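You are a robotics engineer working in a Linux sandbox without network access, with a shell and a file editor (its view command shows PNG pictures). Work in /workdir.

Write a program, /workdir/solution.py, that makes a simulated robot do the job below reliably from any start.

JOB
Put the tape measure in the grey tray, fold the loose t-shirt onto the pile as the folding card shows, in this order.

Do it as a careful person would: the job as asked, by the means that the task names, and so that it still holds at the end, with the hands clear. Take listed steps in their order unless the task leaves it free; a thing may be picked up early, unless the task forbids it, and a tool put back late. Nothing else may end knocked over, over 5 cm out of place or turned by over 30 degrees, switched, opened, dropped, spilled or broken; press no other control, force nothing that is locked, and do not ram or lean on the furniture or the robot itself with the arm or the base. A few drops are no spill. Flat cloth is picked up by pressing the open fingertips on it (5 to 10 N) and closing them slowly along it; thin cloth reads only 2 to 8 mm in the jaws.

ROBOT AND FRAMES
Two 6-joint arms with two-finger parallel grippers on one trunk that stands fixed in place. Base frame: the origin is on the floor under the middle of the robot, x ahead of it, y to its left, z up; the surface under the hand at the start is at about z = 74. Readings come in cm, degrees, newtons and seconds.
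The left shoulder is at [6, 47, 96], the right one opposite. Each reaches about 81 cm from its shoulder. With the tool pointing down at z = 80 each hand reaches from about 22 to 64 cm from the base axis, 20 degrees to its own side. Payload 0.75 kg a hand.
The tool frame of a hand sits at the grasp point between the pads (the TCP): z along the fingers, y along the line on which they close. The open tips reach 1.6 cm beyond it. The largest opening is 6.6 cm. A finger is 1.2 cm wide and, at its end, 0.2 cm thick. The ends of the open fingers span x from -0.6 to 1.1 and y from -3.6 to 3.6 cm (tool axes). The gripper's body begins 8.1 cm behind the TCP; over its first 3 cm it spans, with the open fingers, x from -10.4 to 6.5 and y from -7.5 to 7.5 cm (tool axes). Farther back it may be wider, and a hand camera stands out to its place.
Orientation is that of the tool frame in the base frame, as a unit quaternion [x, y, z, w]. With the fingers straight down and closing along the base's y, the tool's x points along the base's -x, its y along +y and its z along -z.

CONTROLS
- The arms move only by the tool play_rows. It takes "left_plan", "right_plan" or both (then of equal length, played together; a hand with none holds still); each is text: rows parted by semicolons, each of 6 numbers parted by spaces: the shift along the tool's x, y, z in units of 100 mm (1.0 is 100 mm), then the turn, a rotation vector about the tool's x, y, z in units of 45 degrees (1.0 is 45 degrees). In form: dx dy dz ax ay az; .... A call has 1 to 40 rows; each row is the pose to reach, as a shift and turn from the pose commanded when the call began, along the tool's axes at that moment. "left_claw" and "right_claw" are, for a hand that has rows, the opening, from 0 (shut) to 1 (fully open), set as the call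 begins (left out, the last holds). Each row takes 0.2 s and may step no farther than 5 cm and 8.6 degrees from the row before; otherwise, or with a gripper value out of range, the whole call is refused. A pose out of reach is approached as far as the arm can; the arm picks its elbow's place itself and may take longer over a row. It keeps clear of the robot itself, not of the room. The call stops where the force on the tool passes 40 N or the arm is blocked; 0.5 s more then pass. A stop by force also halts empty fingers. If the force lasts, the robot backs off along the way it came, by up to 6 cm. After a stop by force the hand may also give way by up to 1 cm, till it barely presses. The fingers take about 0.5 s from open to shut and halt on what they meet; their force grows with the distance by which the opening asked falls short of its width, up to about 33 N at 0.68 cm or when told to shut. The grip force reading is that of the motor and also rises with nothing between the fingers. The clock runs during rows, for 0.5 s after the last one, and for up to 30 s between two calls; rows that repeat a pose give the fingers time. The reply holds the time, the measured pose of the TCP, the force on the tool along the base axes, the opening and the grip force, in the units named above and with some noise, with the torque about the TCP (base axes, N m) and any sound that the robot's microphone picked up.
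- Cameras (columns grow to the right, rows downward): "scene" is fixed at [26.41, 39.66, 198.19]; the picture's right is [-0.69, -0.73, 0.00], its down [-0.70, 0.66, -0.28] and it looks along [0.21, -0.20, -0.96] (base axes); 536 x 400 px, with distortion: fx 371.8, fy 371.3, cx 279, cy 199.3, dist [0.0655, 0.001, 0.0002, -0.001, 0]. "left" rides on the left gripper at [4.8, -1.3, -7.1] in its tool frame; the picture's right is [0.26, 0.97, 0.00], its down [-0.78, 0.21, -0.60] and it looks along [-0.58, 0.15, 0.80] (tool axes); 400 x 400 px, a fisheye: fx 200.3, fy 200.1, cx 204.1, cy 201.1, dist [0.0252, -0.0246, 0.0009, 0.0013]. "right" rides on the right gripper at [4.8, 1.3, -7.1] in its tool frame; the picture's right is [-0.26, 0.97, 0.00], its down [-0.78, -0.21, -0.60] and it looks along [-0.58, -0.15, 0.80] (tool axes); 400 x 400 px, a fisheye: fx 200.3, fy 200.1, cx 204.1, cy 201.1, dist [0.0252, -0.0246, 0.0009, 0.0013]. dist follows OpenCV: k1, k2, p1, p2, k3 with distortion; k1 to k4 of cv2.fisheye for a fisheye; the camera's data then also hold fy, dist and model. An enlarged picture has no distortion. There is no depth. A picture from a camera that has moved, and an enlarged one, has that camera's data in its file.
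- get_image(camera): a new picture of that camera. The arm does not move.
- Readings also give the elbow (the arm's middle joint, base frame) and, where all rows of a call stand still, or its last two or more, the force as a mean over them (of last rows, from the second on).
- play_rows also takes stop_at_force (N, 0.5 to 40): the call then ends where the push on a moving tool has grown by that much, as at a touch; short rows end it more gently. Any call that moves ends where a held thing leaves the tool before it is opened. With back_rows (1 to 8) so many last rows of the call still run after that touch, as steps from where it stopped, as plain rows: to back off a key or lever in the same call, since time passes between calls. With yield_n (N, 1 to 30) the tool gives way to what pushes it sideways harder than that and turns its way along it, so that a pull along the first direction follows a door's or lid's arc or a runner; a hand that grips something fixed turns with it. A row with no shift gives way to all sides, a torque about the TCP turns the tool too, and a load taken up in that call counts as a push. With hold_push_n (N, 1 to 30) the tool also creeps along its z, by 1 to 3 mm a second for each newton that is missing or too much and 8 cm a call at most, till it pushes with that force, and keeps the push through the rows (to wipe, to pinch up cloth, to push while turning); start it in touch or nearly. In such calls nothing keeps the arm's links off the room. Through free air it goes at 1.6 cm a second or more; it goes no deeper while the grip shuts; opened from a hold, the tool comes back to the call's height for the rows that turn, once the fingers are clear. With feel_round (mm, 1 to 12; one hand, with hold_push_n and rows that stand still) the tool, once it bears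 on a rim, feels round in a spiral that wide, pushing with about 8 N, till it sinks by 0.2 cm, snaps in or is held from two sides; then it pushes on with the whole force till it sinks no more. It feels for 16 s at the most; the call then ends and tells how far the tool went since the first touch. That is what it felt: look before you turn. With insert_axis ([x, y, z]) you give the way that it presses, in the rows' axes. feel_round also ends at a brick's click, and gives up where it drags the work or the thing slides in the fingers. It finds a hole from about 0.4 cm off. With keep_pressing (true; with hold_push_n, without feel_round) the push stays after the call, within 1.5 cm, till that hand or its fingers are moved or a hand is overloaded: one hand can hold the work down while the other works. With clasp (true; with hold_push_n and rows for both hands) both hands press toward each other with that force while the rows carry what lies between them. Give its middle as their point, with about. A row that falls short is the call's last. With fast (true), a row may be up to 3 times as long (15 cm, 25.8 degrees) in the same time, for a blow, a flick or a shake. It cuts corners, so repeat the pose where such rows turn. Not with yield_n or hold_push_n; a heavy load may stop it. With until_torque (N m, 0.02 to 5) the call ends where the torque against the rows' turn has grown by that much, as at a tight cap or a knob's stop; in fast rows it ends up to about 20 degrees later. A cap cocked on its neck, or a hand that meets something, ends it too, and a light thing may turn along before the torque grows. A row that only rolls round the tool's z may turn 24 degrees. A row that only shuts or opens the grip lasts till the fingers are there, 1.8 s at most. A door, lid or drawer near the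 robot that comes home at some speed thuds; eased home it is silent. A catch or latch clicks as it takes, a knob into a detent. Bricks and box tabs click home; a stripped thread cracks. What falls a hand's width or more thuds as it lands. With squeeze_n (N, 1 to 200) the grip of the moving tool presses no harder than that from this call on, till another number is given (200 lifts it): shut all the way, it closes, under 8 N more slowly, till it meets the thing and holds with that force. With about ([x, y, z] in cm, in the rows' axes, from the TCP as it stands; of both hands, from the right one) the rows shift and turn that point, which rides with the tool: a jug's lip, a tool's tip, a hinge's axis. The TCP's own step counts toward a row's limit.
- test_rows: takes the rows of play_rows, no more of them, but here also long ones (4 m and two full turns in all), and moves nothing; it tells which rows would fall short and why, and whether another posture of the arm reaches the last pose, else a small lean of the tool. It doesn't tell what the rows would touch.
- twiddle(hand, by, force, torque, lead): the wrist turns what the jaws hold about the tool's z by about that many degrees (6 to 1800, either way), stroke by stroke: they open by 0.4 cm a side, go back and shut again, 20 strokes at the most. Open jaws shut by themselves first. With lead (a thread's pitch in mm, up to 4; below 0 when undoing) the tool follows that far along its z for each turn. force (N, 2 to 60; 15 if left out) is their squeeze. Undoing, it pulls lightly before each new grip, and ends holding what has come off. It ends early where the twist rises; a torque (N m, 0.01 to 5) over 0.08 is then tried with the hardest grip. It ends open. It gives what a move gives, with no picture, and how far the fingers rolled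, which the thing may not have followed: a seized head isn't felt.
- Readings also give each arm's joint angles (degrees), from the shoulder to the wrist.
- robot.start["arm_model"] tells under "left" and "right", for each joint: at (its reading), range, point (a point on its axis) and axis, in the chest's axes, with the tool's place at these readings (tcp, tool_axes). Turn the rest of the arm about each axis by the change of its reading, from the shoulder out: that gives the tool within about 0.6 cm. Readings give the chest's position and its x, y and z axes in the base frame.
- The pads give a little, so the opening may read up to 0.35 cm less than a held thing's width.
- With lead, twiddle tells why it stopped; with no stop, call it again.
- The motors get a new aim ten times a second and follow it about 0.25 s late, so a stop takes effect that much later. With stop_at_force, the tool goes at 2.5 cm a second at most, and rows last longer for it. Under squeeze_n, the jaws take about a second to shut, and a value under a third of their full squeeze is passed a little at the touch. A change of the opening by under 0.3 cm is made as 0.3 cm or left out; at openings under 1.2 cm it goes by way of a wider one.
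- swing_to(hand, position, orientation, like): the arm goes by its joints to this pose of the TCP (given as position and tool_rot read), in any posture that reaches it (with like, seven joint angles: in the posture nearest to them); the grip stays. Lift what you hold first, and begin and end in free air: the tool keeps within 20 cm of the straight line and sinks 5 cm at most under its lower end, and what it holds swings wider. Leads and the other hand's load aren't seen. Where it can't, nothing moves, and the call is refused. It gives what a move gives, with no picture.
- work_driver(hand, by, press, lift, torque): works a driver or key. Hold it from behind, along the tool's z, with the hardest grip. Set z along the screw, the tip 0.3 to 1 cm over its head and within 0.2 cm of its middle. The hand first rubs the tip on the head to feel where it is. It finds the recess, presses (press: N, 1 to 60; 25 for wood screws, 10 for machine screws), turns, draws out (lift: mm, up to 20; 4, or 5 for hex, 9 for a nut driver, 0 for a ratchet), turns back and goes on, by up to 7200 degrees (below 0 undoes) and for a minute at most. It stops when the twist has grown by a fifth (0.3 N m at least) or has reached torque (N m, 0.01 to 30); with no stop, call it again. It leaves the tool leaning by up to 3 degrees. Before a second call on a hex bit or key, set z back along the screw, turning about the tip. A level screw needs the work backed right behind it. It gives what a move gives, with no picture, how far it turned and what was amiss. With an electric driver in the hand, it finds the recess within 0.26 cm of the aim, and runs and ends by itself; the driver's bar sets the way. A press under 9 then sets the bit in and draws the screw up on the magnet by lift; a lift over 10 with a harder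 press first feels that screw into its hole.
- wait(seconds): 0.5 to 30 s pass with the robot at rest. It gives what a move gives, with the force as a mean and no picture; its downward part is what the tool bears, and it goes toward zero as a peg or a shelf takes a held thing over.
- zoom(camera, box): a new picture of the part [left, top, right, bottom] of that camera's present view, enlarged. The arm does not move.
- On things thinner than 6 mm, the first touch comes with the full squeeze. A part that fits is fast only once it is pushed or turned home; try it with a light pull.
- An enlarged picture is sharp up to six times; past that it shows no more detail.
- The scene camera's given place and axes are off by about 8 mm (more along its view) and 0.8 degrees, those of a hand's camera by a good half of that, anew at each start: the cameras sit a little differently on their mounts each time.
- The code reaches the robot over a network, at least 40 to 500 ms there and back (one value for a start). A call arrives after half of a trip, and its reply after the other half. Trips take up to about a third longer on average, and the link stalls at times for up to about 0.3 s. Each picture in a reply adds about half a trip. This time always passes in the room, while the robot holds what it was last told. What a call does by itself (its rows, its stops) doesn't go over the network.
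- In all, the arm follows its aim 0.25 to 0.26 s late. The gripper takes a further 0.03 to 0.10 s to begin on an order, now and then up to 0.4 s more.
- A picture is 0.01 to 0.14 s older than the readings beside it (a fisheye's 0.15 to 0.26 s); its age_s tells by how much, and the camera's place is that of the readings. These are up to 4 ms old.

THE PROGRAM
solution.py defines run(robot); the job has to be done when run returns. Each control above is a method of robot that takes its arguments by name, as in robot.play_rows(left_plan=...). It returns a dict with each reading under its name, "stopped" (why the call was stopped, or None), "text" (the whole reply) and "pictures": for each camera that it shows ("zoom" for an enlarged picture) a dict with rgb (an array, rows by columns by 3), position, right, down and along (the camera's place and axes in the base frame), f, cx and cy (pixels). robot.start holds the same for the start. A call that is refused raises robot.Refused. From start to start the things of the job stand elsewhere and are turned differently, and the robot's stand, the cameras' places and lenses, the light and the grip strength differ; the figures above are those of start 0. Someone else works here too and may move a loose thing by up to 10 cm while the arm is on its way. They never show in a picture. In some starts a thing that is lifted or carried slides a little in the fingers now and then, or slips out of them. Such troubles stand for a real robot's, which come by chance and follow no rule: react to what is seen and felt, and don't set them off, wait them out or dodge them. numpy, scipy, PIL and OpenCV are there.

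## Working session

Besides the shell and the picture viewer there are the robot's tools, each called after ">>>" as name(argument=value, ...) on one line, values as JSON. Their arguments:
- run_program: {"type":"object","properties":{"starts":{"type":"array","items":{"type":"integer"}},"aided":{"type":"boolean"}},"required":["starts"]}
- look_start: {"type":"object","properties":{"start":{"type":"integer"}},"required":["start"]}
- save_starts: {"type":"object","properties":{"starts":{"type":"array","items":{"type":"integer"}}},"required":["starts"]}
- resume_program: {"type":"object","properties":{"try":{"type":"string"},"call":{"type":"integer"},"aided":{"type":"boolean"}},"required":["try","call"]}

Start 0 reads:
clock: 0.0
left_position: [39.95, 11.5, 96.62]
left_tool_rot: [0.004, 1.0, 0.004, -0.007]
left_contact_force: [-0.2, 1.9, 0.2]
left_wrist_torque: [-0.03, -0.01, -0.02]
left_gripper_width: 6.59
left_finger_force: 0.0
left_joint angles: [46.2, 28.5, 0.0, 67.0, 0.2, 85.4, 45.7]
left_elbow: [19.61, 32.89, 119.5]
right_position: [39.52, -21.09, 98.54]
right_tool_rot: [-0.002, 1.0, -0.003, -0.006]
right_contact_force: [-0.3, 0.2, 0.5]
right_wrist_torque: [0.01, 0.03, 0.0]
right_gripper_width: 6.59
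right_finger_force: 0.0
right_joint angles: [37.6, 14.1, 0.0, 85.8, 0.2, 81.0, 37.3]
right_elbow: [16.31, -39.0, 123.61]
chest position: [0.01, -0.01, 96.03]
chest axes: [[1.0, -0.0004, 0.0], [0.0004, 1.0, 0.0], [0.0, 0.0, 1.0]]
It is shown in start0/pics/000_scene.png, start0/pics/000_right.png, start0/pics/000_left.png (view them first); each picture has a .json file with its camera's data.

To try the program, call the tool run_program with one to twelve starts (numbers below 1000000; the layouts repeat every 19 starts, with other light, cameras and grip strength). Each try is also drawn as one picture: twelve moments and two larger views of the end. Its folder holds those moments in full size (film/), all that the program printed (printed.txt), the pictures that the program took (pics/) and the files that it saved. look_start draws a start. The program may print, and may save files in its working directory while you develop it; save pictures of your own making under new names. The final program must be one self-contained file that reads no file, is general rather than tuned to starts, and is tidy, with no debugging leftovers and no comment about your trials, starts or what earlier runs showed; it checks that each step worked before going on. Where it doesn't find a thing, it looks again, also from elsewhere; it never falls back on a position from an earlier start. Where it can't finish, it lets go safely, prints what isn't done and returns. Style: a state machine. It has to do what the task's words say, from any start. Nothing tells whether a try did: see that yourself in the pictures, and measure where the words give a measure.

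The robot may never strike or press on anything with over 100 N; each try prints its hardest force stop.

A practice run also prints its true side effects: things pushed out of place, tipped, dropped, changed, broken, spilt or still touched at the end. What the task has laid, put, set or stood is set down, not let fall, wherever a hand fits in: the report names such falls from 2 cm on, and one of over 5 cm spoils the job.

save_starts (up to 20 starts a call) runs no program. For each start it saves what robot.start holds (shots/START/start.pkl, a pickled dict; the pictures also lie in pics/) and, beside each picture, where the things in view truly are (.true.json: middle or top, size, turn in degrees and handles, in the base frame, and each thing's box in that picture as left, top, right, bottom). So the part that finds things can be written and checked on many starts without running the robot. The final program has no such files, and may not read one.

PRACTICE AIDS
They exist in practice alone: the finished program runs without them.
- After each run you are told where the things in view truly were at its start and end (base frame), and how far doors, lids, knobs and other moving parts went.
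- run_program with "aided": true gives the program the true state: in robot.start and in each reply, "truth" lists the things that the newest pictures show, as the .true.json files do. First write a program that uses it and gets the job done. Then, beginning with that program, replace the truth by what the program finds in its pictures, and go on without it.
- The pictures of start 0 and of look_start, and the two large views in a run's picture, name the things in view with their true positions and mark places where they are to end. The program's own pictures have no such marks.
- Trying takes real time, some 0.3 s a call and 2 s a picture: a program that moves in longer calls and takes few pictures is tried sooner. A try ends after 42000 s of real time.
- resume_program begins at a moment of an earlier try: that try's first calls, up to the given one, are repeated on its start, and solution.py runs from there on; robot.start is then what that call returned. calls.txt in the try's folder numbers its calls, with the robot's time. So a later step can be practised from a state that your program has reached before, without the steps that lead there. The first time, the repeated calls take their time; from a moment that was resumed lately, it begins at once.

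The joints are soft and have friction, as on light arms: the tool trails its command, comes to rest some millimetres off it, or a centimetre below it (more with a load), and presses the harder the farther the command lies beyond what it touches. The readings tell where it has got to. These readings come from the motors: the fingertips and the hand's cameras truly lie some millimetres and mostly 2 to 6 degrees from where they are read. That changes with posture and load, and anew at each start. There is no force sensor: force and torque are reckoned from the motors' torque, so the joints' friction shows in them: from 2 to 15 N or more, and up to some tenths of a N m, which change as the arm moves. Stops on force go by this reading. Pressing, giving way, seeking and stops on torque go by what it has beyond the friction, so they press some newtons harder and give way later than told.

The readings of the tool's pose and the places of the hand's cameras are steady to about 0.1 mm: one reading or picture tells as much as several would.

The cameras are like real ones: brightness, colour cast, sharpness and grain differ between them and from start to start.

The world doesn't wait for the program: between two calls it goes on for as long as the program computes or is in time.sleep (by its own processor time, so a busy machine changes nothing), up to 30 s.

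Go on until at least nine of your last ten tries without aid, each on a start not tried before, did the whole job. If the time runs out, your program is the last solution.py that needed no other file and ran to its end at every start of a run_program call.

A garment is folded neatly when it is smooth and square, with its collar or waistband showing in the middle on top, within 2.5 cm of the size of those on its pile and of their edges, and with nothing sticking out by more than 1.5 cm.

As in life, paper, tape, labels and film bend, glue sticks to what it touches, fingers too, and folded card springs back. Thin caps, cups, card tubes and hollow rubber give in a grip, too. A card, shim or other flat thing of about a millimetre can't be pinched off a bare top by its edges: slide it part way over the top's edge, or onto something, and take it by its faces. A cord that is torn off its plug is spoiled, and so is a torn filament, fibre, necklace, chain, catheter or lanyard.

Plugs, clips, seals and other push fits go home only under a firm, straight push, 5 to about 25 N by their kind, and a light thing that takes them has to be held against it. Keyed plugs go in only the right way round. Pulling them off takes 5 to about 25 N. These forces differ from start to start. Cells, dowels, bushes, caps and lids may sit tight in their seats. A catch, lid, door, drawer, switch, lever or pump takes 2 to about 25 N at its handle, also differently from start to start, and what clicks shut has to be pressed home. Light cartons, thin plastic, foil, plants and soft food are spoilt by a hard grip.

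```bash
cd /workdir; ls -laR . | head -50; cat start0/pics/*.json; nproc; free -g; python3 -c "import cv2, scipy, numpy; print(cv2.__version__, scipy.__version__, numpy.__version__)"; pip list 2>/dev/null
```

```text
.:
total 16
drwxr-xr-x  4 agent agent 4096 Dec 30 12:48 .
drwxr-xr-x 22 root  root  4096 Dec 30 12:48 ..
drwxr-xr-x  2 agent agent 4096 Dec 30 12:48 pics
drwxr-xr-x  3 agent agent 4096 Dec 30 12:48 start0

./pics:
total 8
drwxr-xr-x 2 agent agent 4096 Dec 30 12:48 .
drwxr-xr-x 4 agent agent 4096 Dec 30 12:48 ..

./start0:
total 12
drwxr-xr-x 3 agent agent 4096 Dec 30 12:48 .
drwxr-xr-x 4 agent agent 4096 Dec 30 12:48 ..
drwxr-xr-x 2 agent agent 4096 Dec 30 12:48 pics

./start0/pics:
total 680
drwxr-xr-x 2 agent agent   4096 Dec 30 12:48 .
drwxr-xr-x 3 agent agent   4096 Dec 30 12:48 ..
-rw-r--r-- 1 agent agent    271 Jan  1  1970 000_left.json
-rw-r--r-- 1 agent agent 213888 Jan  1  1970 000_left.png
-rw-r--r-- 1 agent agent    275 Jan  1  1970 000_right.json
-rw-r--r-- 1 agent agent 175011 Jan  1  1970 000_right.png
-rw-r--r-- 1 agent agent    272 Jan  1  1970 000_scene.json
-rw-r--r-- 1 agent agent 280646 Jan  1  1970 000_scene.png
{"position": [35.28, 10.23, 103.77], "right": [-0.249, 0.9685, 0.0114], "down": [0.7849, 0.1949, 0.5883], "along": [0.5675, 0.1554, -0.8086], "f": 200.3, "cx": 204.1, "cy": 201.1, "fy": 200.1, "dist": [0.0252, -0.0246, 0.0009, 0.0013], "model": "fisheye", "age_s": 0.212}{"position": [34.84, -19.88, 105.72], "right": [0.2536, 0.9673, -0.0093], "down": [0.7835, -0.1997, 0.5884], "along": [0.5673, -0.1565, -0.8085], "f": 200.3, "cx": 204.1, "cy": 201.1, "fy": 200.1, "dist": [0.0252, -0.0246, 0.0009, 0.0013], "model": "fisheye", "age_s": 0.229}{"position": [26.41, 39.66, 198.19], "right": [-0.685, -0.7286, 0.0], "down": [-0.6984, 0.6566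, -0.2849], "along": [0.2076, -0.1952, -0.9585], "f": 371.8, "cx": 279.0, "cy": 199.3, "fy": 371.3, "dist": [0.0655, 0.001, 0.0002, -0.001, 0], "model": "radial", "age_s": 0.139}2
               total        used        free      shared  buff/cache   available
Mem:               3           0           3           0           0           3
Swap:              0           0           0
4.12.0 1.16.1 2.3.5
```

View /workdir/start0/pics/000_scene.png

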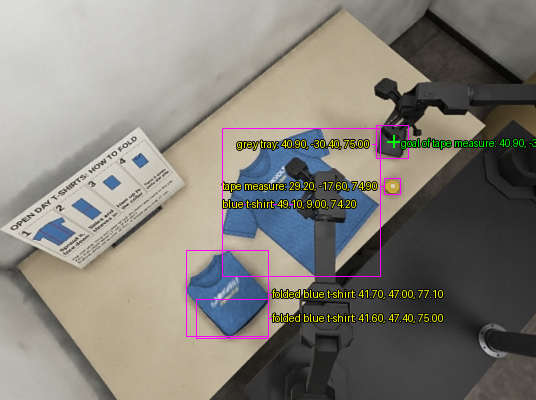

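View /workdir/start0/pics/000_right.png

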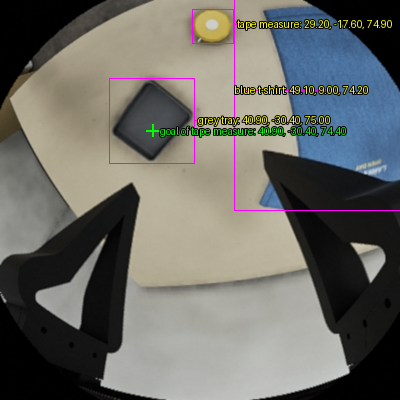

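View /workdir/start0/pics/000_left.png

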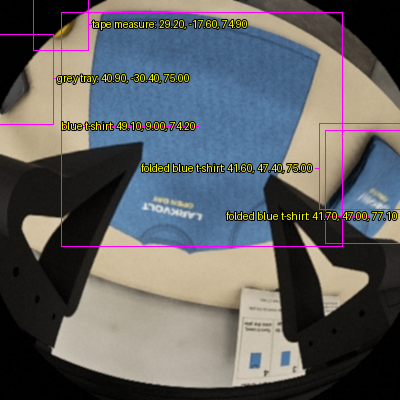

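>>> save_starts(starts=[0,1,2,3,4,5,6,7,8,9,10,11,12,13,14,15,16,17,18])

```text
shots/0: start.pkl, pics/000_scene.true.json, pics/000_right.true.json, pics/000_left.true.json
shots/1: start.pkl, pics/000_scene.true.json, pics/000_right.true.json, pics/000_left.true.json
shots/2: start.pkl, pics/000_scene.true.json, pics/000_right.true.json, pics/000_left.true.json
shots/3: start.pkl, pics/000_scene.true.json, pics/000_right.true.json, pics/000_left.true.json
shots/4: start.pkl, pics/000_scene.true.json, pics/000_right.true.json, pics/000_left.true.json
shots/5: start.pkl, pics/000_scene.true.json, pics/000_right.true.json, pics/000_left.true.json
shots/6: start.pkl, pics/000_scene.true.json, pics/000_right.true.json, pics/000_left.true.json
shots/7: start.pkl, pics/000_scene.true.json, pics/000_right.true.json, pics/000_left.true.json
shots/8: start.pkl, pics/000_scene.true.json, pics/000_right.true.json, pics/000_left.true.json
shots/9: start.pkl, pics/000_scene.true.json, pics/000_right.true.json, pics/000_left.true.json
shots/10: start.pkl, pics/000_scene.true.json, pics/000_right.true.json, pics/000_left.true.json
shots/11: start.pkl, pics/000_scene.true.json, pics/000_right.true.json, pics/000_left.true.json
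shots/12: start.pkl, pics/000_scene.true.json, pics/000_right.true.json, pics/000_left.true.json
shots/13: start.pkl, pics/000_scene.true.json, pics/000_right.true.json, pics/000_left.true.json
shots/14: start.pkl, pics/000_scene.true.json, pics/000_right.true.json, pics/000_left.true.json
shots/15: start.pkl, pics/000_scene.true.json, pics/000_right.true.json, pics/000_left.true.json
shots/16: start.pkl, pics/000_scene.true.json, pics/000_right.true.json, pics/000_left.true.json
shots/17: start.pkl, pics/000_scene.true.json, pics/000_right.true.json, pics/000_left.true.json
shots/18: start.pkl, pics/000_scene.true.json, pics/000_right.true.json, pics/000_left.true.json
```

```bash
cd /workdir; cat > solution.py <<'E'
import pickle
def run(robot):
    print(robot.start.keys())
    print(robot.start['text'])
    print(robot.start['arm_model'])
    print([a for a in dir(robot) if not a.startswith('_')])
    r=robot.zoom(camera='scene', box=[0,120,190,275])
    print(r['text']); print({k:(v if k!='rgb' else v.shape) for k,v in r['pictures']['zoom'].items()})
    r=robot.zoom(camera='scene', box=[0,190,100,275])
    r=robot.zoom(camera='scene', box=[90,120,190,240])
    r=robot.zoom(camera='scene', box=[60,170,160,265])
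    r=robot.zoom(camera='scene', box=[180,245,280,345])
    r=robot.zoom(camera='scene', box=[210,110,400,290])
    print(robot.start.get('truth'))
E
```

```text
(no output)
```

>>> run_program(starts=[0], aided=true)

```text
start 0: the program ran to its end; ended at 2 s after 6 calls; force stops 0; side effects: none; picture: runs/002_start0/film.png
truly, at the start (base frame, cm): tape measure middle [29.2, -17.6, 74.9], turned -51.0 degrees; works tray top [40.9, -30.4, 74.4], turned -58.0 degrees; blue t-shirt middle [49.1, 9.0, 74.2], its own corners (two of the hem, then the upper outer ends) [[24.3, 23.2, 74.2], [27.8, -9.9, 74.2], [63.2, -14.9, 74.3], [57.9, 35.3, 74.3]], the middle of its top edge [69.3, 11.2, 74.2], 100% lying open; grey tray middle [40.9, -30.4, 75.0], turned -58.0 degrees; folded blue t-shirt middle [41.7, 47.0, 77.1], turned -89.0 degrees; folded blue t-shirt middle [41.6, 47.4, 75.0], turned -91.0 degrees
truly, at the end (base frame, cm): tape measure middle [29.2, -17.6, 74.9], turned -51.0 degrees; works tray top [40.9, -30.4, 74.4], turned -58.0 degrees; blue t-shirt middle [49.1, 9.0, 74.2], its own corners (two of the hem, then the upper outer ends) [[24.3, 23.2, 74.2], [27.8, -9.9, 74.2], [63.2, -14.9, 74.3], [57.9, 35.3, 74.3]], the middle of its top edge [69.3, 11.2, 74.2], 100% lying open; grey tray middle [40.9, -30.4, 75.0], turned -58.0 degrees; folded blue t-shirt middle [41.7, 47.0, 77.1], turned -89.0 degrees; folded blue t-shirt middle [41.6, 47.4, 75.0], turned -91.0 degrees
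 'point': [[6.0, 47.0, -4.8], [6.0, 47.0, 0.0], [6.0, 47.0, 0.0], [19.55, 32.89, 23.52], [33.33, 18.53, 21.58], [40.23, 11.36, 20.62], [40.08, 11.45, 10.14]], 'axis': [[0.0, 0.0, -1.0], [0.7213, 0.6926, 0.0], [0.0, 0.0, 0.0], [0.7213, 0.6926, 0.0], [-0.6894, 0.7179, 0.0966], [0.721, 0.6929, -0.0043], [0.0144, -0.0087, 0.9999]], 'slides': [False, False, False, False, False, False, False], 'tcp': [39.95, 11.53, 0.64], 'tool_axes': [[-0.9999, 0.006, 0.0136], [0.0061, 0.9999, 0.0086], [-0.0136, 0.0087, -0.9999]]}, 'right': {'at': [37.61, 14.1, 0.0, 85.76, 0.2, 80.97, 37.35], 'range': [[-175.0, 175.0], [-104.0, 70.0], [0.0, 0.0], [2.0, 178.0], [-175.0, 175.0], [-105.0, 126.0], [-175.0, 175.0]], 'point': [[6.0, -47.0, -4.8], [6.0, -47.0, 0.0], [6.0, -47.0, 0.0], [16.37, -39.01, 27.64], [31.97, -26.99, 24.22], [39.78, -20.97, 22.51], [39.64, -21.04, 12.04]], 'axis': [[0.0, 0.0, 1.0], [-0.6103, 0.7922, 0.0], [0.0, 0.0, 0.0], [-0.6103, 0.7922, 0.0], [0.7805, 0.6013, -0.1712], [-0.6098, 0.7925, 0.0034], [-0.0135, -0.0061, -0.9999]], 'slides': [False, False, False, False, False, False, False], 'tcp': [39.52, -21.1, 2.54], 'tool_axes': [[-0.9999, -0.0032, 0.0128], [-0.0033, 1.0, -0.0061], [-0.0127, -0.0061, -0.9999]]}}
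['Refused', 'start']
2.57 times; it has an f, cx and cy of its own
{'position': array([ 26.41,  39.66, 198.19]), 'right': array([-0.685 , -0.7286,  0.    ]), 'down': array([-0.6984,  0.6566, -0.2849]), 'along': array([ 0.2076, -0.1952, -0.9585]), 'f': 954.4, 'cx': 695.8, 'cy': 202.3, 'age_s': 0.132, 'rgb': (396, 536, 3)}
[{'name': 'tape measure', 'centre': [29.2, -17.6, 74.9], 'size': [5.0, 5.0, 1.8], 'yaw': -51.0, 'tilt': 0, 'foot_top_z': [74.0, 75.8]}, {'name': 'works tray', 'top': [40.9, -30.4, 74.4], 'size': [10.4, 8.4], 'yaw': -58.0}, {'name': 'blue t-shirt', 'centre': [49.1, 9.0, 74.2], 'corners': [[27.8, -9.9, 74.2], [63.2, -14.9, 74.3], [57.9, 35.3, 74.3], [24.3, 23.2, 74.2]], 'top_z': 74.8, 'own_corners': [[24.3, 23.2, 74.2], [27.8, -9.9, 74.2], [63.2, -14.9, 74.3], [57.9, 35.3, 74.3]], 'lies_open': 1.0, 'neck': [69.3, 11.2, 74.2]}, {'name': 'grey tray', 'centre': [40.9, -30.4, 75.0], 'size': [11.0, 9.0, 2.0], 'yaw': -58.0, 'tilt': 0, 'foot_top_z': [74.0, 76.0]}, {'name': 'folded blue t-shirt', 'centre': [41.7, 47.0, 77.1], 'size': [18.9, 22.9, 2.1], 'yaw': -89.0, 'tilt': 0, 'foot_top_z': [76.1, 78.2]}, {'name': 'folded blue t-shirt', 'centre': [41.6, 47.4, 75.0], 'size': [18.9, 22.9, 2.1], 'yaw': -91.0, 'tilt': 0, 'foot_top_z': [73.8, 76.2]}]
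```

```bash
cd /workdir; ls -R runs | head -50; cat runs/002_start0/printed.txt | head -50; cat runs/002_start0/calls.txt
```

```text
runs:
002_start0

runs/002_start0:
calls.txt
film
film.png
pics
printed.txt
solution.py

runs/002_start0/film:
00_0s.png
01_0s.png
02_0s.png
03_0s.png
04_0s.png
05_0s.png
06_2s.png
07_2s.png
08_2s.png
09_2s.png
10_2s.png
11_2s.png

runs/002_start0/pics:
000_left.json
000_left.png
000_right.json
000_right.png
000_scene.json
000_scene.png
001_zoom.json
001_zoom.png
002_zoom.json
002_zoom.png
003_zoom.json
003_zoom.png
004_zoom.json
004_zoom.png
005_zoom.json
005_zoom.png
006_zoom.json
006_zoom.png
dict_keys(['stopped', 'text', 'clock', 'left_position', 'left_tool_rot', 'left_contact_force', 'left_wrist_torque', 'left_gripper_width', 'left_finger_force', 'left_joint angles', 'left_elbow', 'right_position', 'right_tool_rot', 'right_contact_force', 'right_wrist_torque', 'right_gripper_width', 'right_finger_force', 'right_joint angles', 'right_elbow', 'chest position', 'chest axes', 'truth', 'pictures', 'arm_model'])
clock: 0.0
left_position: [39.95, 11.5, 96.62]
left_tool_rot: [0.004, 1.0, 0.004, -0.007]
left_contact_force: [-0.2, 1.9, 0.2]
left_wrist_torque: [-0.03, -0.01, -0.02]
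left_gripper_width: 6.59
left_finger_force: 0.0
left_joint angles: [46.2, 28.5, 0.0, 67.0, 0.2, 85.4, 45.7]
left_elbow: [19.61, 32.89, 119.5]
right_position: [39.52, -21.09, 98.54]
right_tool_rot: [-0.002, 1.0, -0.003, -0.006]
right_contact_force: [-0.3, 0.2, 0.5]
right_wrist_torque: [0.01, 0.03, 0.0]
right_gripper_width: 6.59
right_finger_force: 0.0
right_joint angles: [37.6, 14.1, 0.0, 85.8, 0.2, 81.0, 37.3]
right_elbow: [16.31, -39.0, 123.61]
chest position: [0.01, -0.01, 96.03]
chest axes: [[1.0, -0.0004, 0.0], [0.0004, 1.0, 0.0], [0.0, 0.0, 1.0]]
{'left': {'at': [46.16, 28.52, 0.0, 67.02, 0.25, 85.38, 45.75], 'range': [[-175.0, 175.0], [-104.0, 70.0], [0.0, 0.0], [2.0, 178.0], [-175.0, 175.0], [-105.0, 126.0], [-175.0, 175.0]], 'point': [[6.0, 47.0, -4.8], [6.0, 47.0, 0.0], [6.0, 47.0, 0.0], [19.55, 32.89, 23.52], [33.33, 18.53, 21.58], [40.23, 11.36, 20.62], [40.08, 11.45, 10.14]], 'axis': [[0.0, 0.0, -1.0], [0.7213, 0.6926, 0.0], [0.0, 0.0, 0.0], [0.7213, 0.6926, 0.0], [-0.6894, 0.7179, 0.0966], [0.721, 0.6929, -0.0043], [0.0144, -0.0087, 0.9999]], 'slides': [False, False, False, False, False, False, False], 'tcp': [39.95, 11.53, 0.64], 'tool_axes': [[-0.9999, 0.006, 0.0136], [0.0061, 0.9999, 0.0086], [-0.0136, 0.0087, -0.9999]]}, 'right': {'at': [37.61, 14.1, 0.0, 85.76, 0.2, 80.97, 37.35], 'range': [[-175.0, 175.0], [-104.0, 70.0], [0.0, 0.0], [2.0, 178.0], [-175.0, 175.0], [-105.0, 126.0], [-175.0, 175.0]], 'point': [[6.0, -47.0, -4.8], [6.0, -47.0, 0.0], [6.0, -47.0, 0.0], [16.37, -39.01, 27.64], [31.97, -26.99, 24.22], [39.78, -20.97, 22.51], [39.64, -21.04, 12.04]], 'axis': [[0.0, 0.0, 1.0], [-0.6103, 0.7922, 0.0], [0.0, 0.0, 0.0], [-0.6103, 0.7922, 0.0], [0.7805, 0.6013, -0.1712], [-0.6098, 0.7925, 0.0034], [-0.0135, -0.0061, -0.9999]], 'slides': [False, False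, False, False, False, False, False], 'tcp': [39.52, -21.1, 2.54], 'tool_axes': [[-0.9999, -0.0032, 0.0128], [-0.0033, 1.0, -0.0061], [-0.0127, -0.0061, -0.9999]]}}
['Refused', 'start']
2.57 times; it has an f, cx and cy of its own
{'position': array([ 26.41,  39.66, 198.19]), 'right': array([-0.685 , -0.7286,  0.    ]), 'down': array([-0.6984,  0.6566, -0.2849]), 'along': array([ 0.2076, -0.1952, -0.9585]), 'f': 954.4, 'cx': 695.8, 'cy': 202.3, 'age_s': 0.132, 'rgb': (396, 536, 3)}
[{'name': 'tape measure', 'centre': [29.2, -17.6, 74.9], 'size': [5.0, 5.0, 1.8], 'yaw': -51.0, 'tilt': 0, 'foot_top_z': [74.0, 75.8]}, {'name': 'works tray', 'top': [40.9, -30.4, 74.4], 'size': [10.4, 8.4], 'yaw': -58.0}, {'name': 'blue t-shirt', 'centre': [49.1, 9.0, 74.2], 'corners': [[27.8, -9.9, 74.2], [63.2, -14.9, 74.3], [57.9, 35.3, 74.3], [24.3, 23.2, 74.2]], 'top_z': 74.8, 'own_corners': [[24.3, 23.2, 74.2], [27.8, -9.9, 74.2], [63.2, -14.9, 74.3], [57.9, 35.3, 74.3]], 'lies_open': 1.0, 'neck': [69.3, 11.2, 74.2]}, {'name': 'grey tray', 'centre': [40.9, -30.4, 75.0], 'size': [11.0, 9.0, 2.0], 'yaw': -58.0, 'tilt': 0, 'foot_top_z': [74.0, 76.0]}, {'name': 'folded blue t-shirt', 'centre': [41.7, 47.0, 77.1], 'size': [18.9, 22.9, 2.1], 'yaw': -89.0, 'tilt': 0, 'foot_top_z': [76.1, 78.2]}, {'name': 'folded blue t-shirt', 'centre': [41.6, 47.4, 75.0], 'size': [18.9, 22.9, 2.1], 'yaw': -91.0, 'tilt': 0, 'foot_top_z': [73.8, 76.2]}]
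1 0.2 s zoom
2 0.5 s zoom
3 0.9 s zoom
4 1.3 s zoom
5 1.7 s zoom
6 2.0 s zoom
```

View /workdir/runs/002_start0/pics/001_zoom.png

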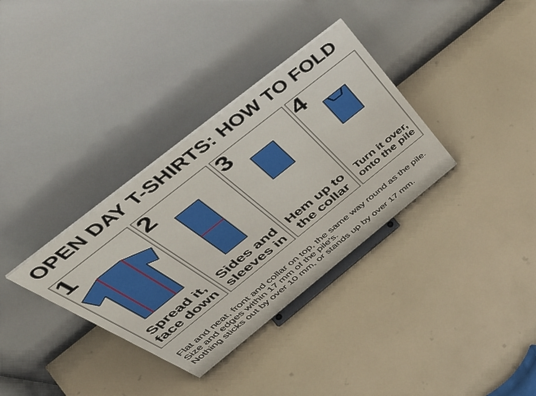

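View /workdir/runs/002_start0/pics/004_zoom.png

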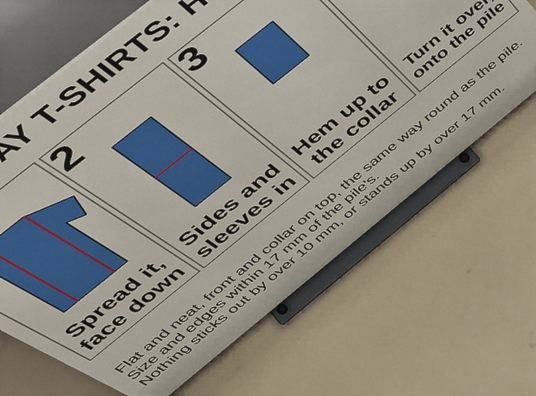

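View /workdir/runs/002_start0/pics/005_zoom.png

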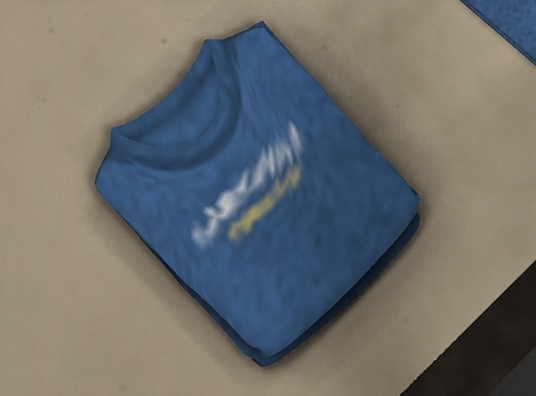

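View /workdir/runs/002_start0/pics/006_zoom.png

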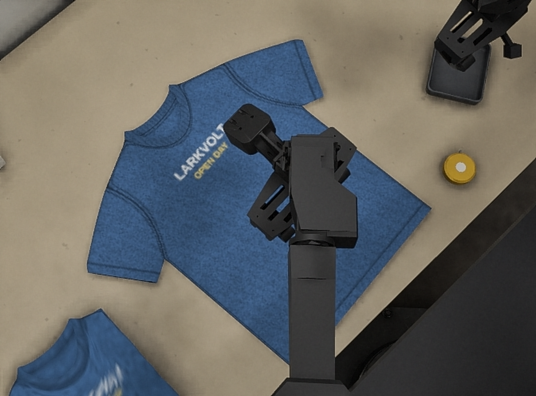

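```bash
cd /workdir; ls shots/0 shots/0/pics; cat shots/1/pics/000_scene.true.json; python3 - <<'E'
import pickle, numpy as np, cv2, json
ims=[]
for i in range(19):
    s=pickle.load(open(f'shots/{i}/start.pkl','rb'))
    im=s['pictures']['scene']['rgb'][:,:,::-1].copy()
    cv2.putText(im,str(i),(5,25),0,0.9,(0,0,255),2)
    ims.append(im)
    print(i, im.shape, s['pictures']['scene']['position'], s['pictures']['scene']['f'], s['left_position'], s['right_position'], s['chest position'])
ims.append(np.zeros_like(ims[0]))
for k in range(0,20,6):
    sub=ims[k:k+6]
    while len(sub)<6: sub.append(np.zeros_like(ims[0]))
    cv2.imwrite(f'/tmp/m{k//6}.png',np.vstack([np.hstack(sub[:3]),np.hstack(sub[3:])]))
E
```

```text
shots/0:
pics
start.pkl

shots/0/pics:
000_left.json
000_left.png
000_left.true.json
000_right.json
000_right.png
000_right.true.json
000_scene.json
000_scene.png
000_scene.true.json
{"time_s": 0.0, "things": [{"name": "tape measure", "centre": [36.0, -22.0, 74.9], "size": [5.0, 5.0, 1.8], "yaw": -80.0, "tilt": 0, "foot_top_z": [74.0, 75.8], "box": [312, 317, 332, 339]}, {"name": "works tray", "top": [45.8, -24.9, 74.4], "size": [10.4, 8.4], "yaw": -93.0}, {"name": "blue t-shirt", "centre": [49.1, 9.0, 74.2], "corners": [[27.8, -9.9, 74.2], [63.2, -14.9, 74.3], [57.9, 35.3, 74.3], [24.3, 23.2, 74.2]], "top_z": 74.8, "own_corners": [[24.3, 23.2, 74.2], [27.8, -9.9, 74.2], [63.2, -14.9, 74.3], [57.9, 35.3, 74.3]], "lies_open": 1.0, "neck": [69.3, 11.2, 74.2], "box": [194, 169, 363, 312]}, {"name": "grey tray", "centre": [45.8, -24.9, 75.0], "size": [11.0, 9.0, 2.0], "yaw": -93.0, "tilt": 0, "foot_top_z": [74.0, 76.0], "box": [331, 288, 371, 341]}]}0 (400, 536, 3) [ 26.41  39.66 198.19] 371.8 [39.95, 11.5, 96.62] [39.52, -21.09, 98.54] [0.01, -0.01, 96.03]
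1 (400, 536, 3) [  5.95 -42.02 168.13] 356.4 [34.82, 5.27, 99.33] [43.0, -27.74, 99.62] [-0.01, 0.0, 96.0]
2 (400, 536, 3) [ -39.88 -102.02  197.81] 533.9 [28.51, 4.25, 106.15] [42.0, -25.21, 102.59] [0.0, 0.0, 96.0]
3 (400, 536, 3) [  1.18 -40.9  174.3 ] 345.3 [27.46, 8.93, 105.69] [42.63, -30.27, 105.22] [0.0, -0.0, 96.0]
4 (400, 536, 3) [  3.21 -67.28 195.45] 485.5 [34.73, 6.25, 102.13] [36.13, -20.93, 102.41] [-0.0, 0.0, 96.0]
5 (400, 536, 3) [ 17.76  18.41 193.65] 433.9 [27.59, 8.5, 107.04] [31.05, -16.77, 106.72] [0.01, 0.0, 96.0]
6 (400, 536, 3) [-14.06   1.82 147.77] 223.7 [28.44, 4.77, 106.41] [35.59, -21.75, 99.07] [-0.03, -0.01, 95.99]
7 (400, 536, 3) [ 20.46 -14.05 191.25] 283.7 [34.73, 6.01, 103.16] [43.05, -31.8, 100.42] [-0.0, 0.01, 96.02]
8 (400, 536, 3) [  7.09  56.31 222.51] 490.0 [32.92, 12.63, 100.17] [30.88, -17.24, 105.92] [-0.01, -0.0, 95.99]
9 (400, 536, 3) [ 14.5  -43.82 173.57] 333.8 [39.22, 14.08, 97.31] [46.97, -32.08, 99.45] [-0.01, -0.0, 96.01]
10 (400, 536, 3) [ 17.56  30.23 193.55] 360.6 [34.67, 6.24, 102.23] [34.44, -23.67, 107.45] [0.01, 0.01, 96.01]
11 (400, 536, 3) [1.2000e-01 6.6750e+01 1.7828e+02] 353.9 [34.22, 8.56, 104.08] [36.08, -20.96, 100.78] [-0.01, -0.0, 96.01]
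12 (400, 536, 3) [ 24.43  18.87 196.58] 450.5 [34.43, 7.46, 99.45] [41.54, -27.69, 102.28] [0.0, -0.0, 95.99]
13 (400, 536, 3) [ -2.89 -28.85 181.13] 344.6 [33.81, 10.03, 102.19] [45.62, -30.31, 99.97] [-0.0, -0.0, 96.0]
14 (400, 536, 3) [-11.88 -61.12 197.87] 533.3 [39.57, 13.02, 97.33] [35.45, -22.04, 104.57] [0.0, 0.0, 95.99]
15 (400, 536, 3) [ -3.56 -35.21 177.51] 381.3 [33.36, 11.49, 99.05] [39.76, -30.75, 101.5] [-0.01, 0.02, 95.99]
16 (400, 536, 3) [-12.02   1.54 150.08] 201.7 [32.95, 12.61, 102.52] [35.6, -21.85, 101.97] [-0.01, -0.01, 96.01]
17 (400, 536, 3) [ -3.43 -18.39 222.77] 440.3 [27.97, 7.09, 106.27] [39.93, -28.27, 101.4] [-0.01, 0.01, 96.0]
18 (400, 536, 3) [ 29.12  42.11 195.26] 358.6 [39.51, 13.18, 97.1] [30.67, -17.56, 107.17] [-0.02, -0.0, 95.99]
```

View /tmp/m0.png

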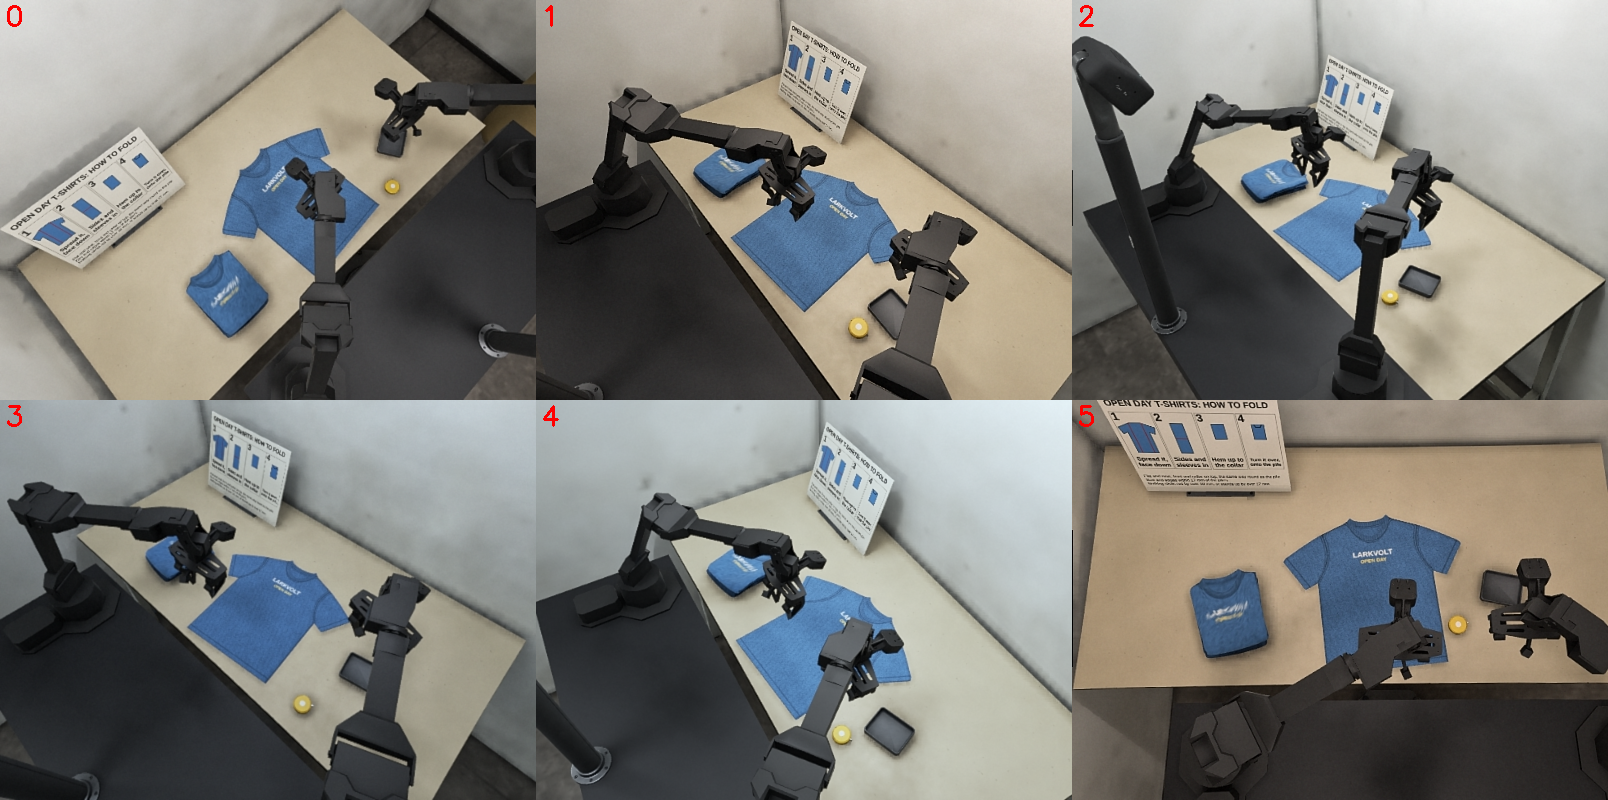

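View /tmp/m1.png

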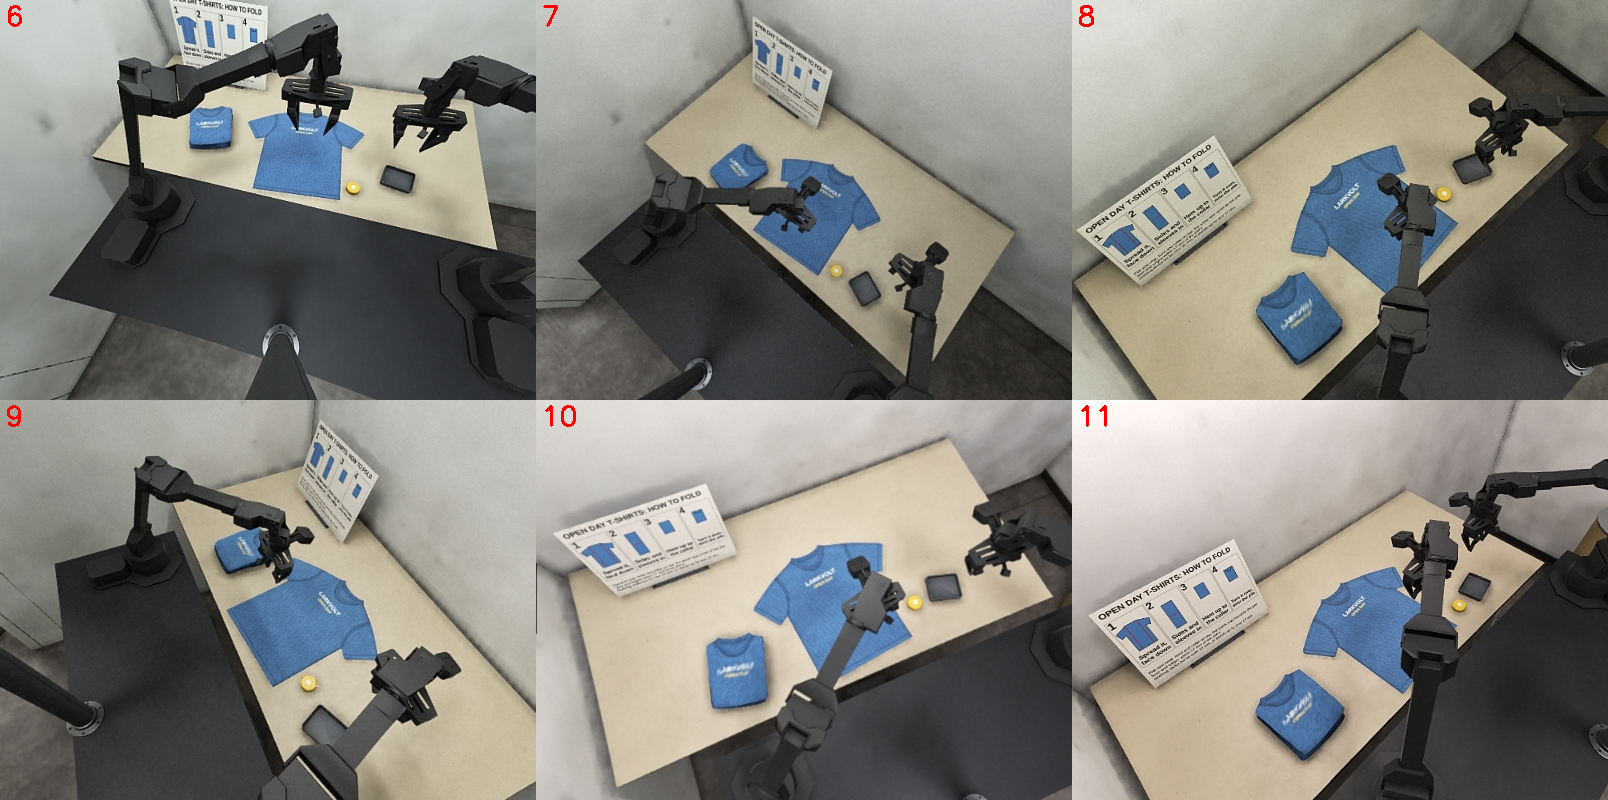

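View /tmp/m2.png

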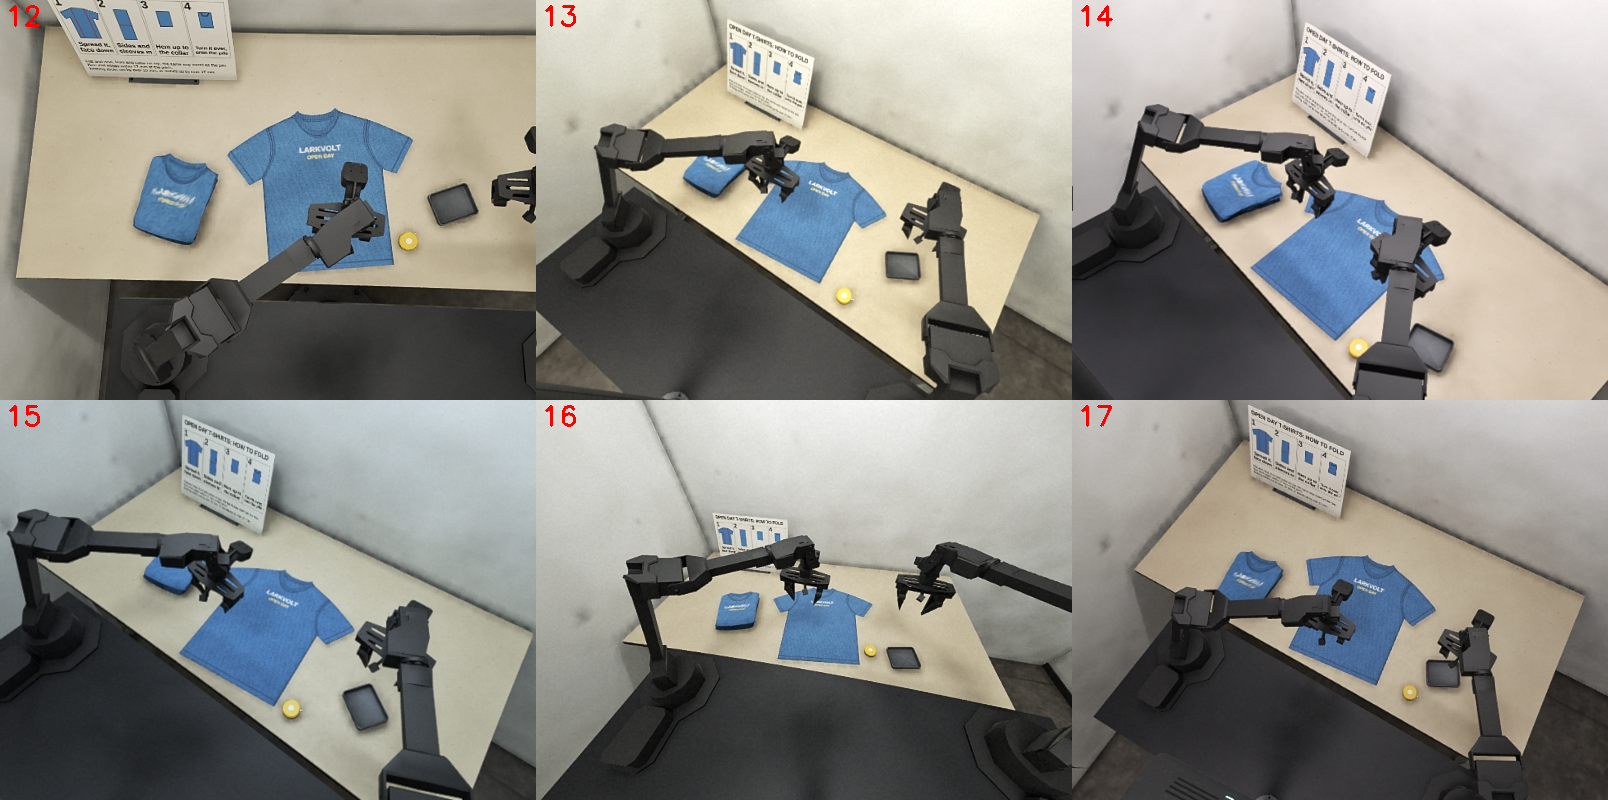

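```bash
cd /workdir; python3 - <<'E'
import json
for i in range(19):
    t=json.load(open(f'shots/{i}/pics/000_scene.true.json'))['things']
    print(i)
    for x in t:
        if x['name']=='works tray': continue
        print('   ',x['name'],x.get('centre'),x.get('yaw'),x.get('size',''),x.get('own_corners',''),x.get('neck',''))
E
```

```text
0
    tape measure [29.2, -17.6, 74.9] -51.0 [5.0, 5.0, 1.8]  
    blue t-shirt [49.1, 9.0, 74.2] None  [[24.3, 23.2, 74.2], [27.8, -9.9, 74.2], [63.2, -14.9, 74.3], [57.9, 35.3, 74.3]] [69.3, 11.2, 74.2]
    grey tray [40.9, -30.4, 75.0] -58.0 [11.0, 9.0, 2.0]  
    folded blue t-shirt [41.7, 47.0, 77.1] -89.0 [18.9, 22.9, 2.1]  
    folded blue t-shirt [41.6, 47.4, 75.0] -91.0 [18.9, 22.9, 2.1]  
1
    tape measure [36.0, -22.0, 74.9] -80.0 [5.0, 5.0, 1.8]  
    blue t-shirt [49.1, 9.0, 74.2] None  [[24.3, 23.2, 74.2], [27.8, -9.9, 74.2], [63.2, -14.9, 74.3], [57.9, 35.3, 74.3]] [69.3, 11.2, 74.2]
    grey tray [45.8, -24.9, 75.0] -93.0 [11.0, 9.0, 2.0]  
2
    tape measure [35.6, -25.0, 74.9] -83.0 [5.0, 5.0, 1.8]  
    blue t-shirt [49.1, 9.0, 74.2] None  [[24.3, 23.2, 74.2], [27.8, -9.9, 74.2], [63.2, -14.9, 74.3], [57.9, 35.3, 74.3]] [69.3, 11.2, 74.2]
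    grey tray [47.1, -25.8, 75.0] -68.0 [11.0, 9.0, 2.0]  
3
    tape measure [30.3, -22.2, 74.9] -56.0 [5.0, 5.0, 1.8]  
    blue t-shirt [49.1, 9.0, 74.2] None  [[24.3, 23.2, 74.2], [27.8, -9.9, 74.2], [63.2, -14.9, 74.3], [57.9, 35.3, 74.3]] [69.3, 11.2, 74.2]
    grey tray [49.6, -28.9, 75.0] -79.0 [11.0, 9.0, 2.0]  
4
    tape measure [36.2, -20.1, 74.9] -60.0 [5.0, 5.0, 1.8]  
    blue t-shirt [49.1, 9.1, 74.2] None  [[24.3, 23.2, 74.2], [27.8, -9.9, 74.2], [63.2, -14.8, 74.3], [57.9, 35.4, 74.3]] [69.3, 11.2, 74.2]
    grey tray [47.7, -25.5, 75.0] -70.0 [11.0, 9.0, 2.0]  
5
    tape measure [37.9, -13.0, 74.9] -79.0 [5.0, 5.0, 1.8]  
    blue t-shirt [49.1, 9.0, 74.2] None  [[24.3, 23.2, 74.2], [27.8, -9.9, 74.2], [63.2, -14.9, 74.3], [57.9, 35.3, 74.3]] [69.3, 11.2, 74.2]
    grey tray [48.1, -25.9, 75.0] -102.0 [11.0, 9.0, 2.0]  
6
    tape measure [33.6, -13.8, 74.9] -31.0 [5.0, 5.0, 1.8]  
    blue t-shirt [49.1, 9.0, 74.2] None  [[24.3, 23.2, 74.2], [27.8, -9.9, 74.2], [63.2, -14.9, 74.3], [57.9, 35.3, 74.3]] [69.3, 11.2, 74.2]
    grey tray [41.9, -29.5, 75.0] -100.0 [11.0, 9.0, 2.0]  
7
    tape measure [34.0, -14.2, 74.9] -69.0 [5.0, 5.0, 1.8]  
    blue t-shirt [49.1, 9.1, 74.2] None  [[24.3, 23.2, 74.2], [27.8, -9.9, 74.2], [63.2, -14.8, 74.3], [57.9, 35.4, 74.3]] [69.3, 11.2, 74.2]
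    grey tray [36.0, -26.8, 75.0] -112.0 [11.0, 9.0, 2.0]  
8
    tape measure [37.8, -13.8, 74.9] -42.0 [5.0, 5.0, 1.8]  
    blue t-shirt [49.1, 9.0, 74.2] None  [[24.3, 23.2, 74.2], [27.8, -9.9, 74.2], [63.2, -14.9, 74.3], [57.9, 35.3, 74.3]] [69.3, 11.2, 74.2]
    grey tray [38.1, -28.0, 75.0] -111.0 [11.0, 9.0, 2.0]  
    folded blue t-shirt [40.0, 47.1, 77.1] -92.0 [18.9, 22.9, 2.1]  
    folded blue t-shirt [39.9, 47.2, 75.0] -95.0 [18.9, 22.9, 2.1]  
9
    tape measure [38.1, -13.7, 74.9] -45.0 [5.0, 5.0, 1.8]  
    blue t-shirt [49.1, 9.0, 74.2] None  [[24.3, 23.2, 74.2], [27.8, -9.9, 74.2], [63.2, -14.9, 74.3], [57.9, 35.3, 74.3]] [69.3, 11.2, 74.2]
    grey tray [36.2, -27.4, 75.0] -67.0 [11.0, 9.0, 2.0]  
    folded blue t-shirt [41.4, 46.1, 77.1] -89.0 [18.9, 22.9, 2.1]  
    folded blue t-shirt [41.2, 46.4, 75.0] -91.0 [18.9, 22.9, 2.1]  
10
    tape measure [37.9, -15.7, 74.9] -52.0 [5.0, 5.0, 1.8]  
    blue t-shirt [49.1, 9.0, 74.2] None  [[24.3, 23.2, 74.2], [27.8, -9.9, 74.2], [63.2, -14.9, 74.3], [57.9, 35.3, 74.3]] [69.3, 11.2, 74.2]
    grey tray [39.1, -27.3, 75.0] -106.0 [11.0, 9.0, 2.0]  
11
    tape measure [32.3, -16.9, 74.9] -70.0 [5.0, 5.0, 1.8]  
    blue t-shirt [49.1, 9.0, 74.2] None  [[24.3, 23.2, 74.2], [27.8, -9.9, 74.2], [63.2, -14.9, 74.3], [57.9, 35.3, 74.3]] [69.3, 11.2, 74.2]
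    grey tray [33.7, -28.7, 75.0] -78.0 [11.0, 9.0, 2.0]  
12
    tape measure [34.1, -13.6, 74.9] -41.0 [5.0, 5.0, 1.8]  
    blue t-shirt [49.1, 9.0, 74.2] None  [[24.3, 23.2, 74.2], [27.8, -9.9, 74.2], [63.2, -14.9, 74.3], [57.9, 35.3, 74.3]] [69.3, 11.2, 74.2]
    grey tray [44.3, -25.5, 75.0] -70.0 [11.0, 9.0, 2.0]  
13
    tape measure [28.7, -18.5, 74.9] -78.0 [5.0, 5.0, 1.8]  
    blue t-shirt [49.1, 9.1, 74.2] None  [[24.3, 23.2, 74.2], [27.8, -9.9, 74.2], [63.2, -14.8, 74.3], [57.9, 35.4, 74.3]] [69.3, 11.2, 74.2]
    grey tray [48.2, -28.9, 75.0] -59.0 [11.0, 9.0, 2.0]  
14
    tape measure [30.6, -15.7, 74.9] -79.0 [5.0, 5.0, 1.8]  
    blue t-shirt [49.1, 9.0, 74.2] None  [[24.3, 23.2, 74.2], [27.8, -9.9, 74.2], [63.2, -14.9, 74.3], [57.9, 35.3, 74.3]] [69.3, 11.2, 74.2]
    grey tray [43.6, -26.7, 75.0] -72.0 [11.0, 9.0, 2.0]  
    folded blue t-shirt [39.1, 48.0, 77.1] -98.0 [18.9, 22.9, 2.1]  
    folded blue t-shirt [38.9, 47.7, 75.0] -101.0 [18.9, 22.9, 2.1]  
15
    tape measure [29.8, -14.2, 74.9] -65.0 [5.0, 5.0, 1.8]  
    blue t-shirt [49.1, 9.0, 74.2] None  [[24.3, 23.2, 74.2], [27.8, -9.9, 74.2], [63.2, -14.9, 74.3], [57.9, 35.3, 74.3]] [69.3, 11.2, 74.2]
    grey tray [42.2, -30.0, 75.0] -126.0 [11.0, 9.0, 2.0]  
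    folded blue t-shirt [50.3, 47.0, 77.1] -81.0 [18.9, 22.9, 2.1]  
16
    tape measure [34.4, -14.0, 74.9] -44.0 [5.0, 5.0, 1.8]  
    blue t-shirt [49.1, 9.0, 74.2] None  [[24.3, 23.2, 74.2], [27.8, -9.9, 74.2], [63.2, -14.9, 74.3], [57.9, 35.3, 74.3]] [69.3, 11.2, 74.2]
    grey tray [33.7, -26.7, 75.0] -79.0 [11.0, 9.0, 2.0]  
17
    tape measure [31.1, -20.7, 74.9] -89.0 [5.0, 5.0, 1.8]  
    blue t-shirt [49.1, 9.0, 74.2] None  [[24.3, 23.2, 74.2], [27.8, -9.9, 74.2], [63.2, -14.9, 74.3], [57.9, 35.3, 74.3]] [69.3, 11.2, 74.2]
    grey tray [42.4, -27.5, 75.0] -63.0 [11.0, 9.0, 2.0]  
18
    tape measure [31.7, -23.6, 74.9] -62.0 [5.0, 5.0, 1.8]  
    blue t-shirt [49.1, 9.0, 74.2] None  [[24.3, 23.2, 74.2], [27.8, -9.9, 74.2], [63.2, -14.9, 74.3], [57.9, 35.3, 74.3]] [69.3, 11.2, 74.2]
    grey tray [48.2, -25.2, 75.0] -83.0 [11.0, 9.0, 2.0]  
    folded blue t-shirt [47.4, 47.6, 77.1] -89.0 [18.9, 22.9, 2.1]  
    folded blue t-shirt [47.2, 47.9, 75.0] -92.0 [18.9, 22.9, 2.1]  
```

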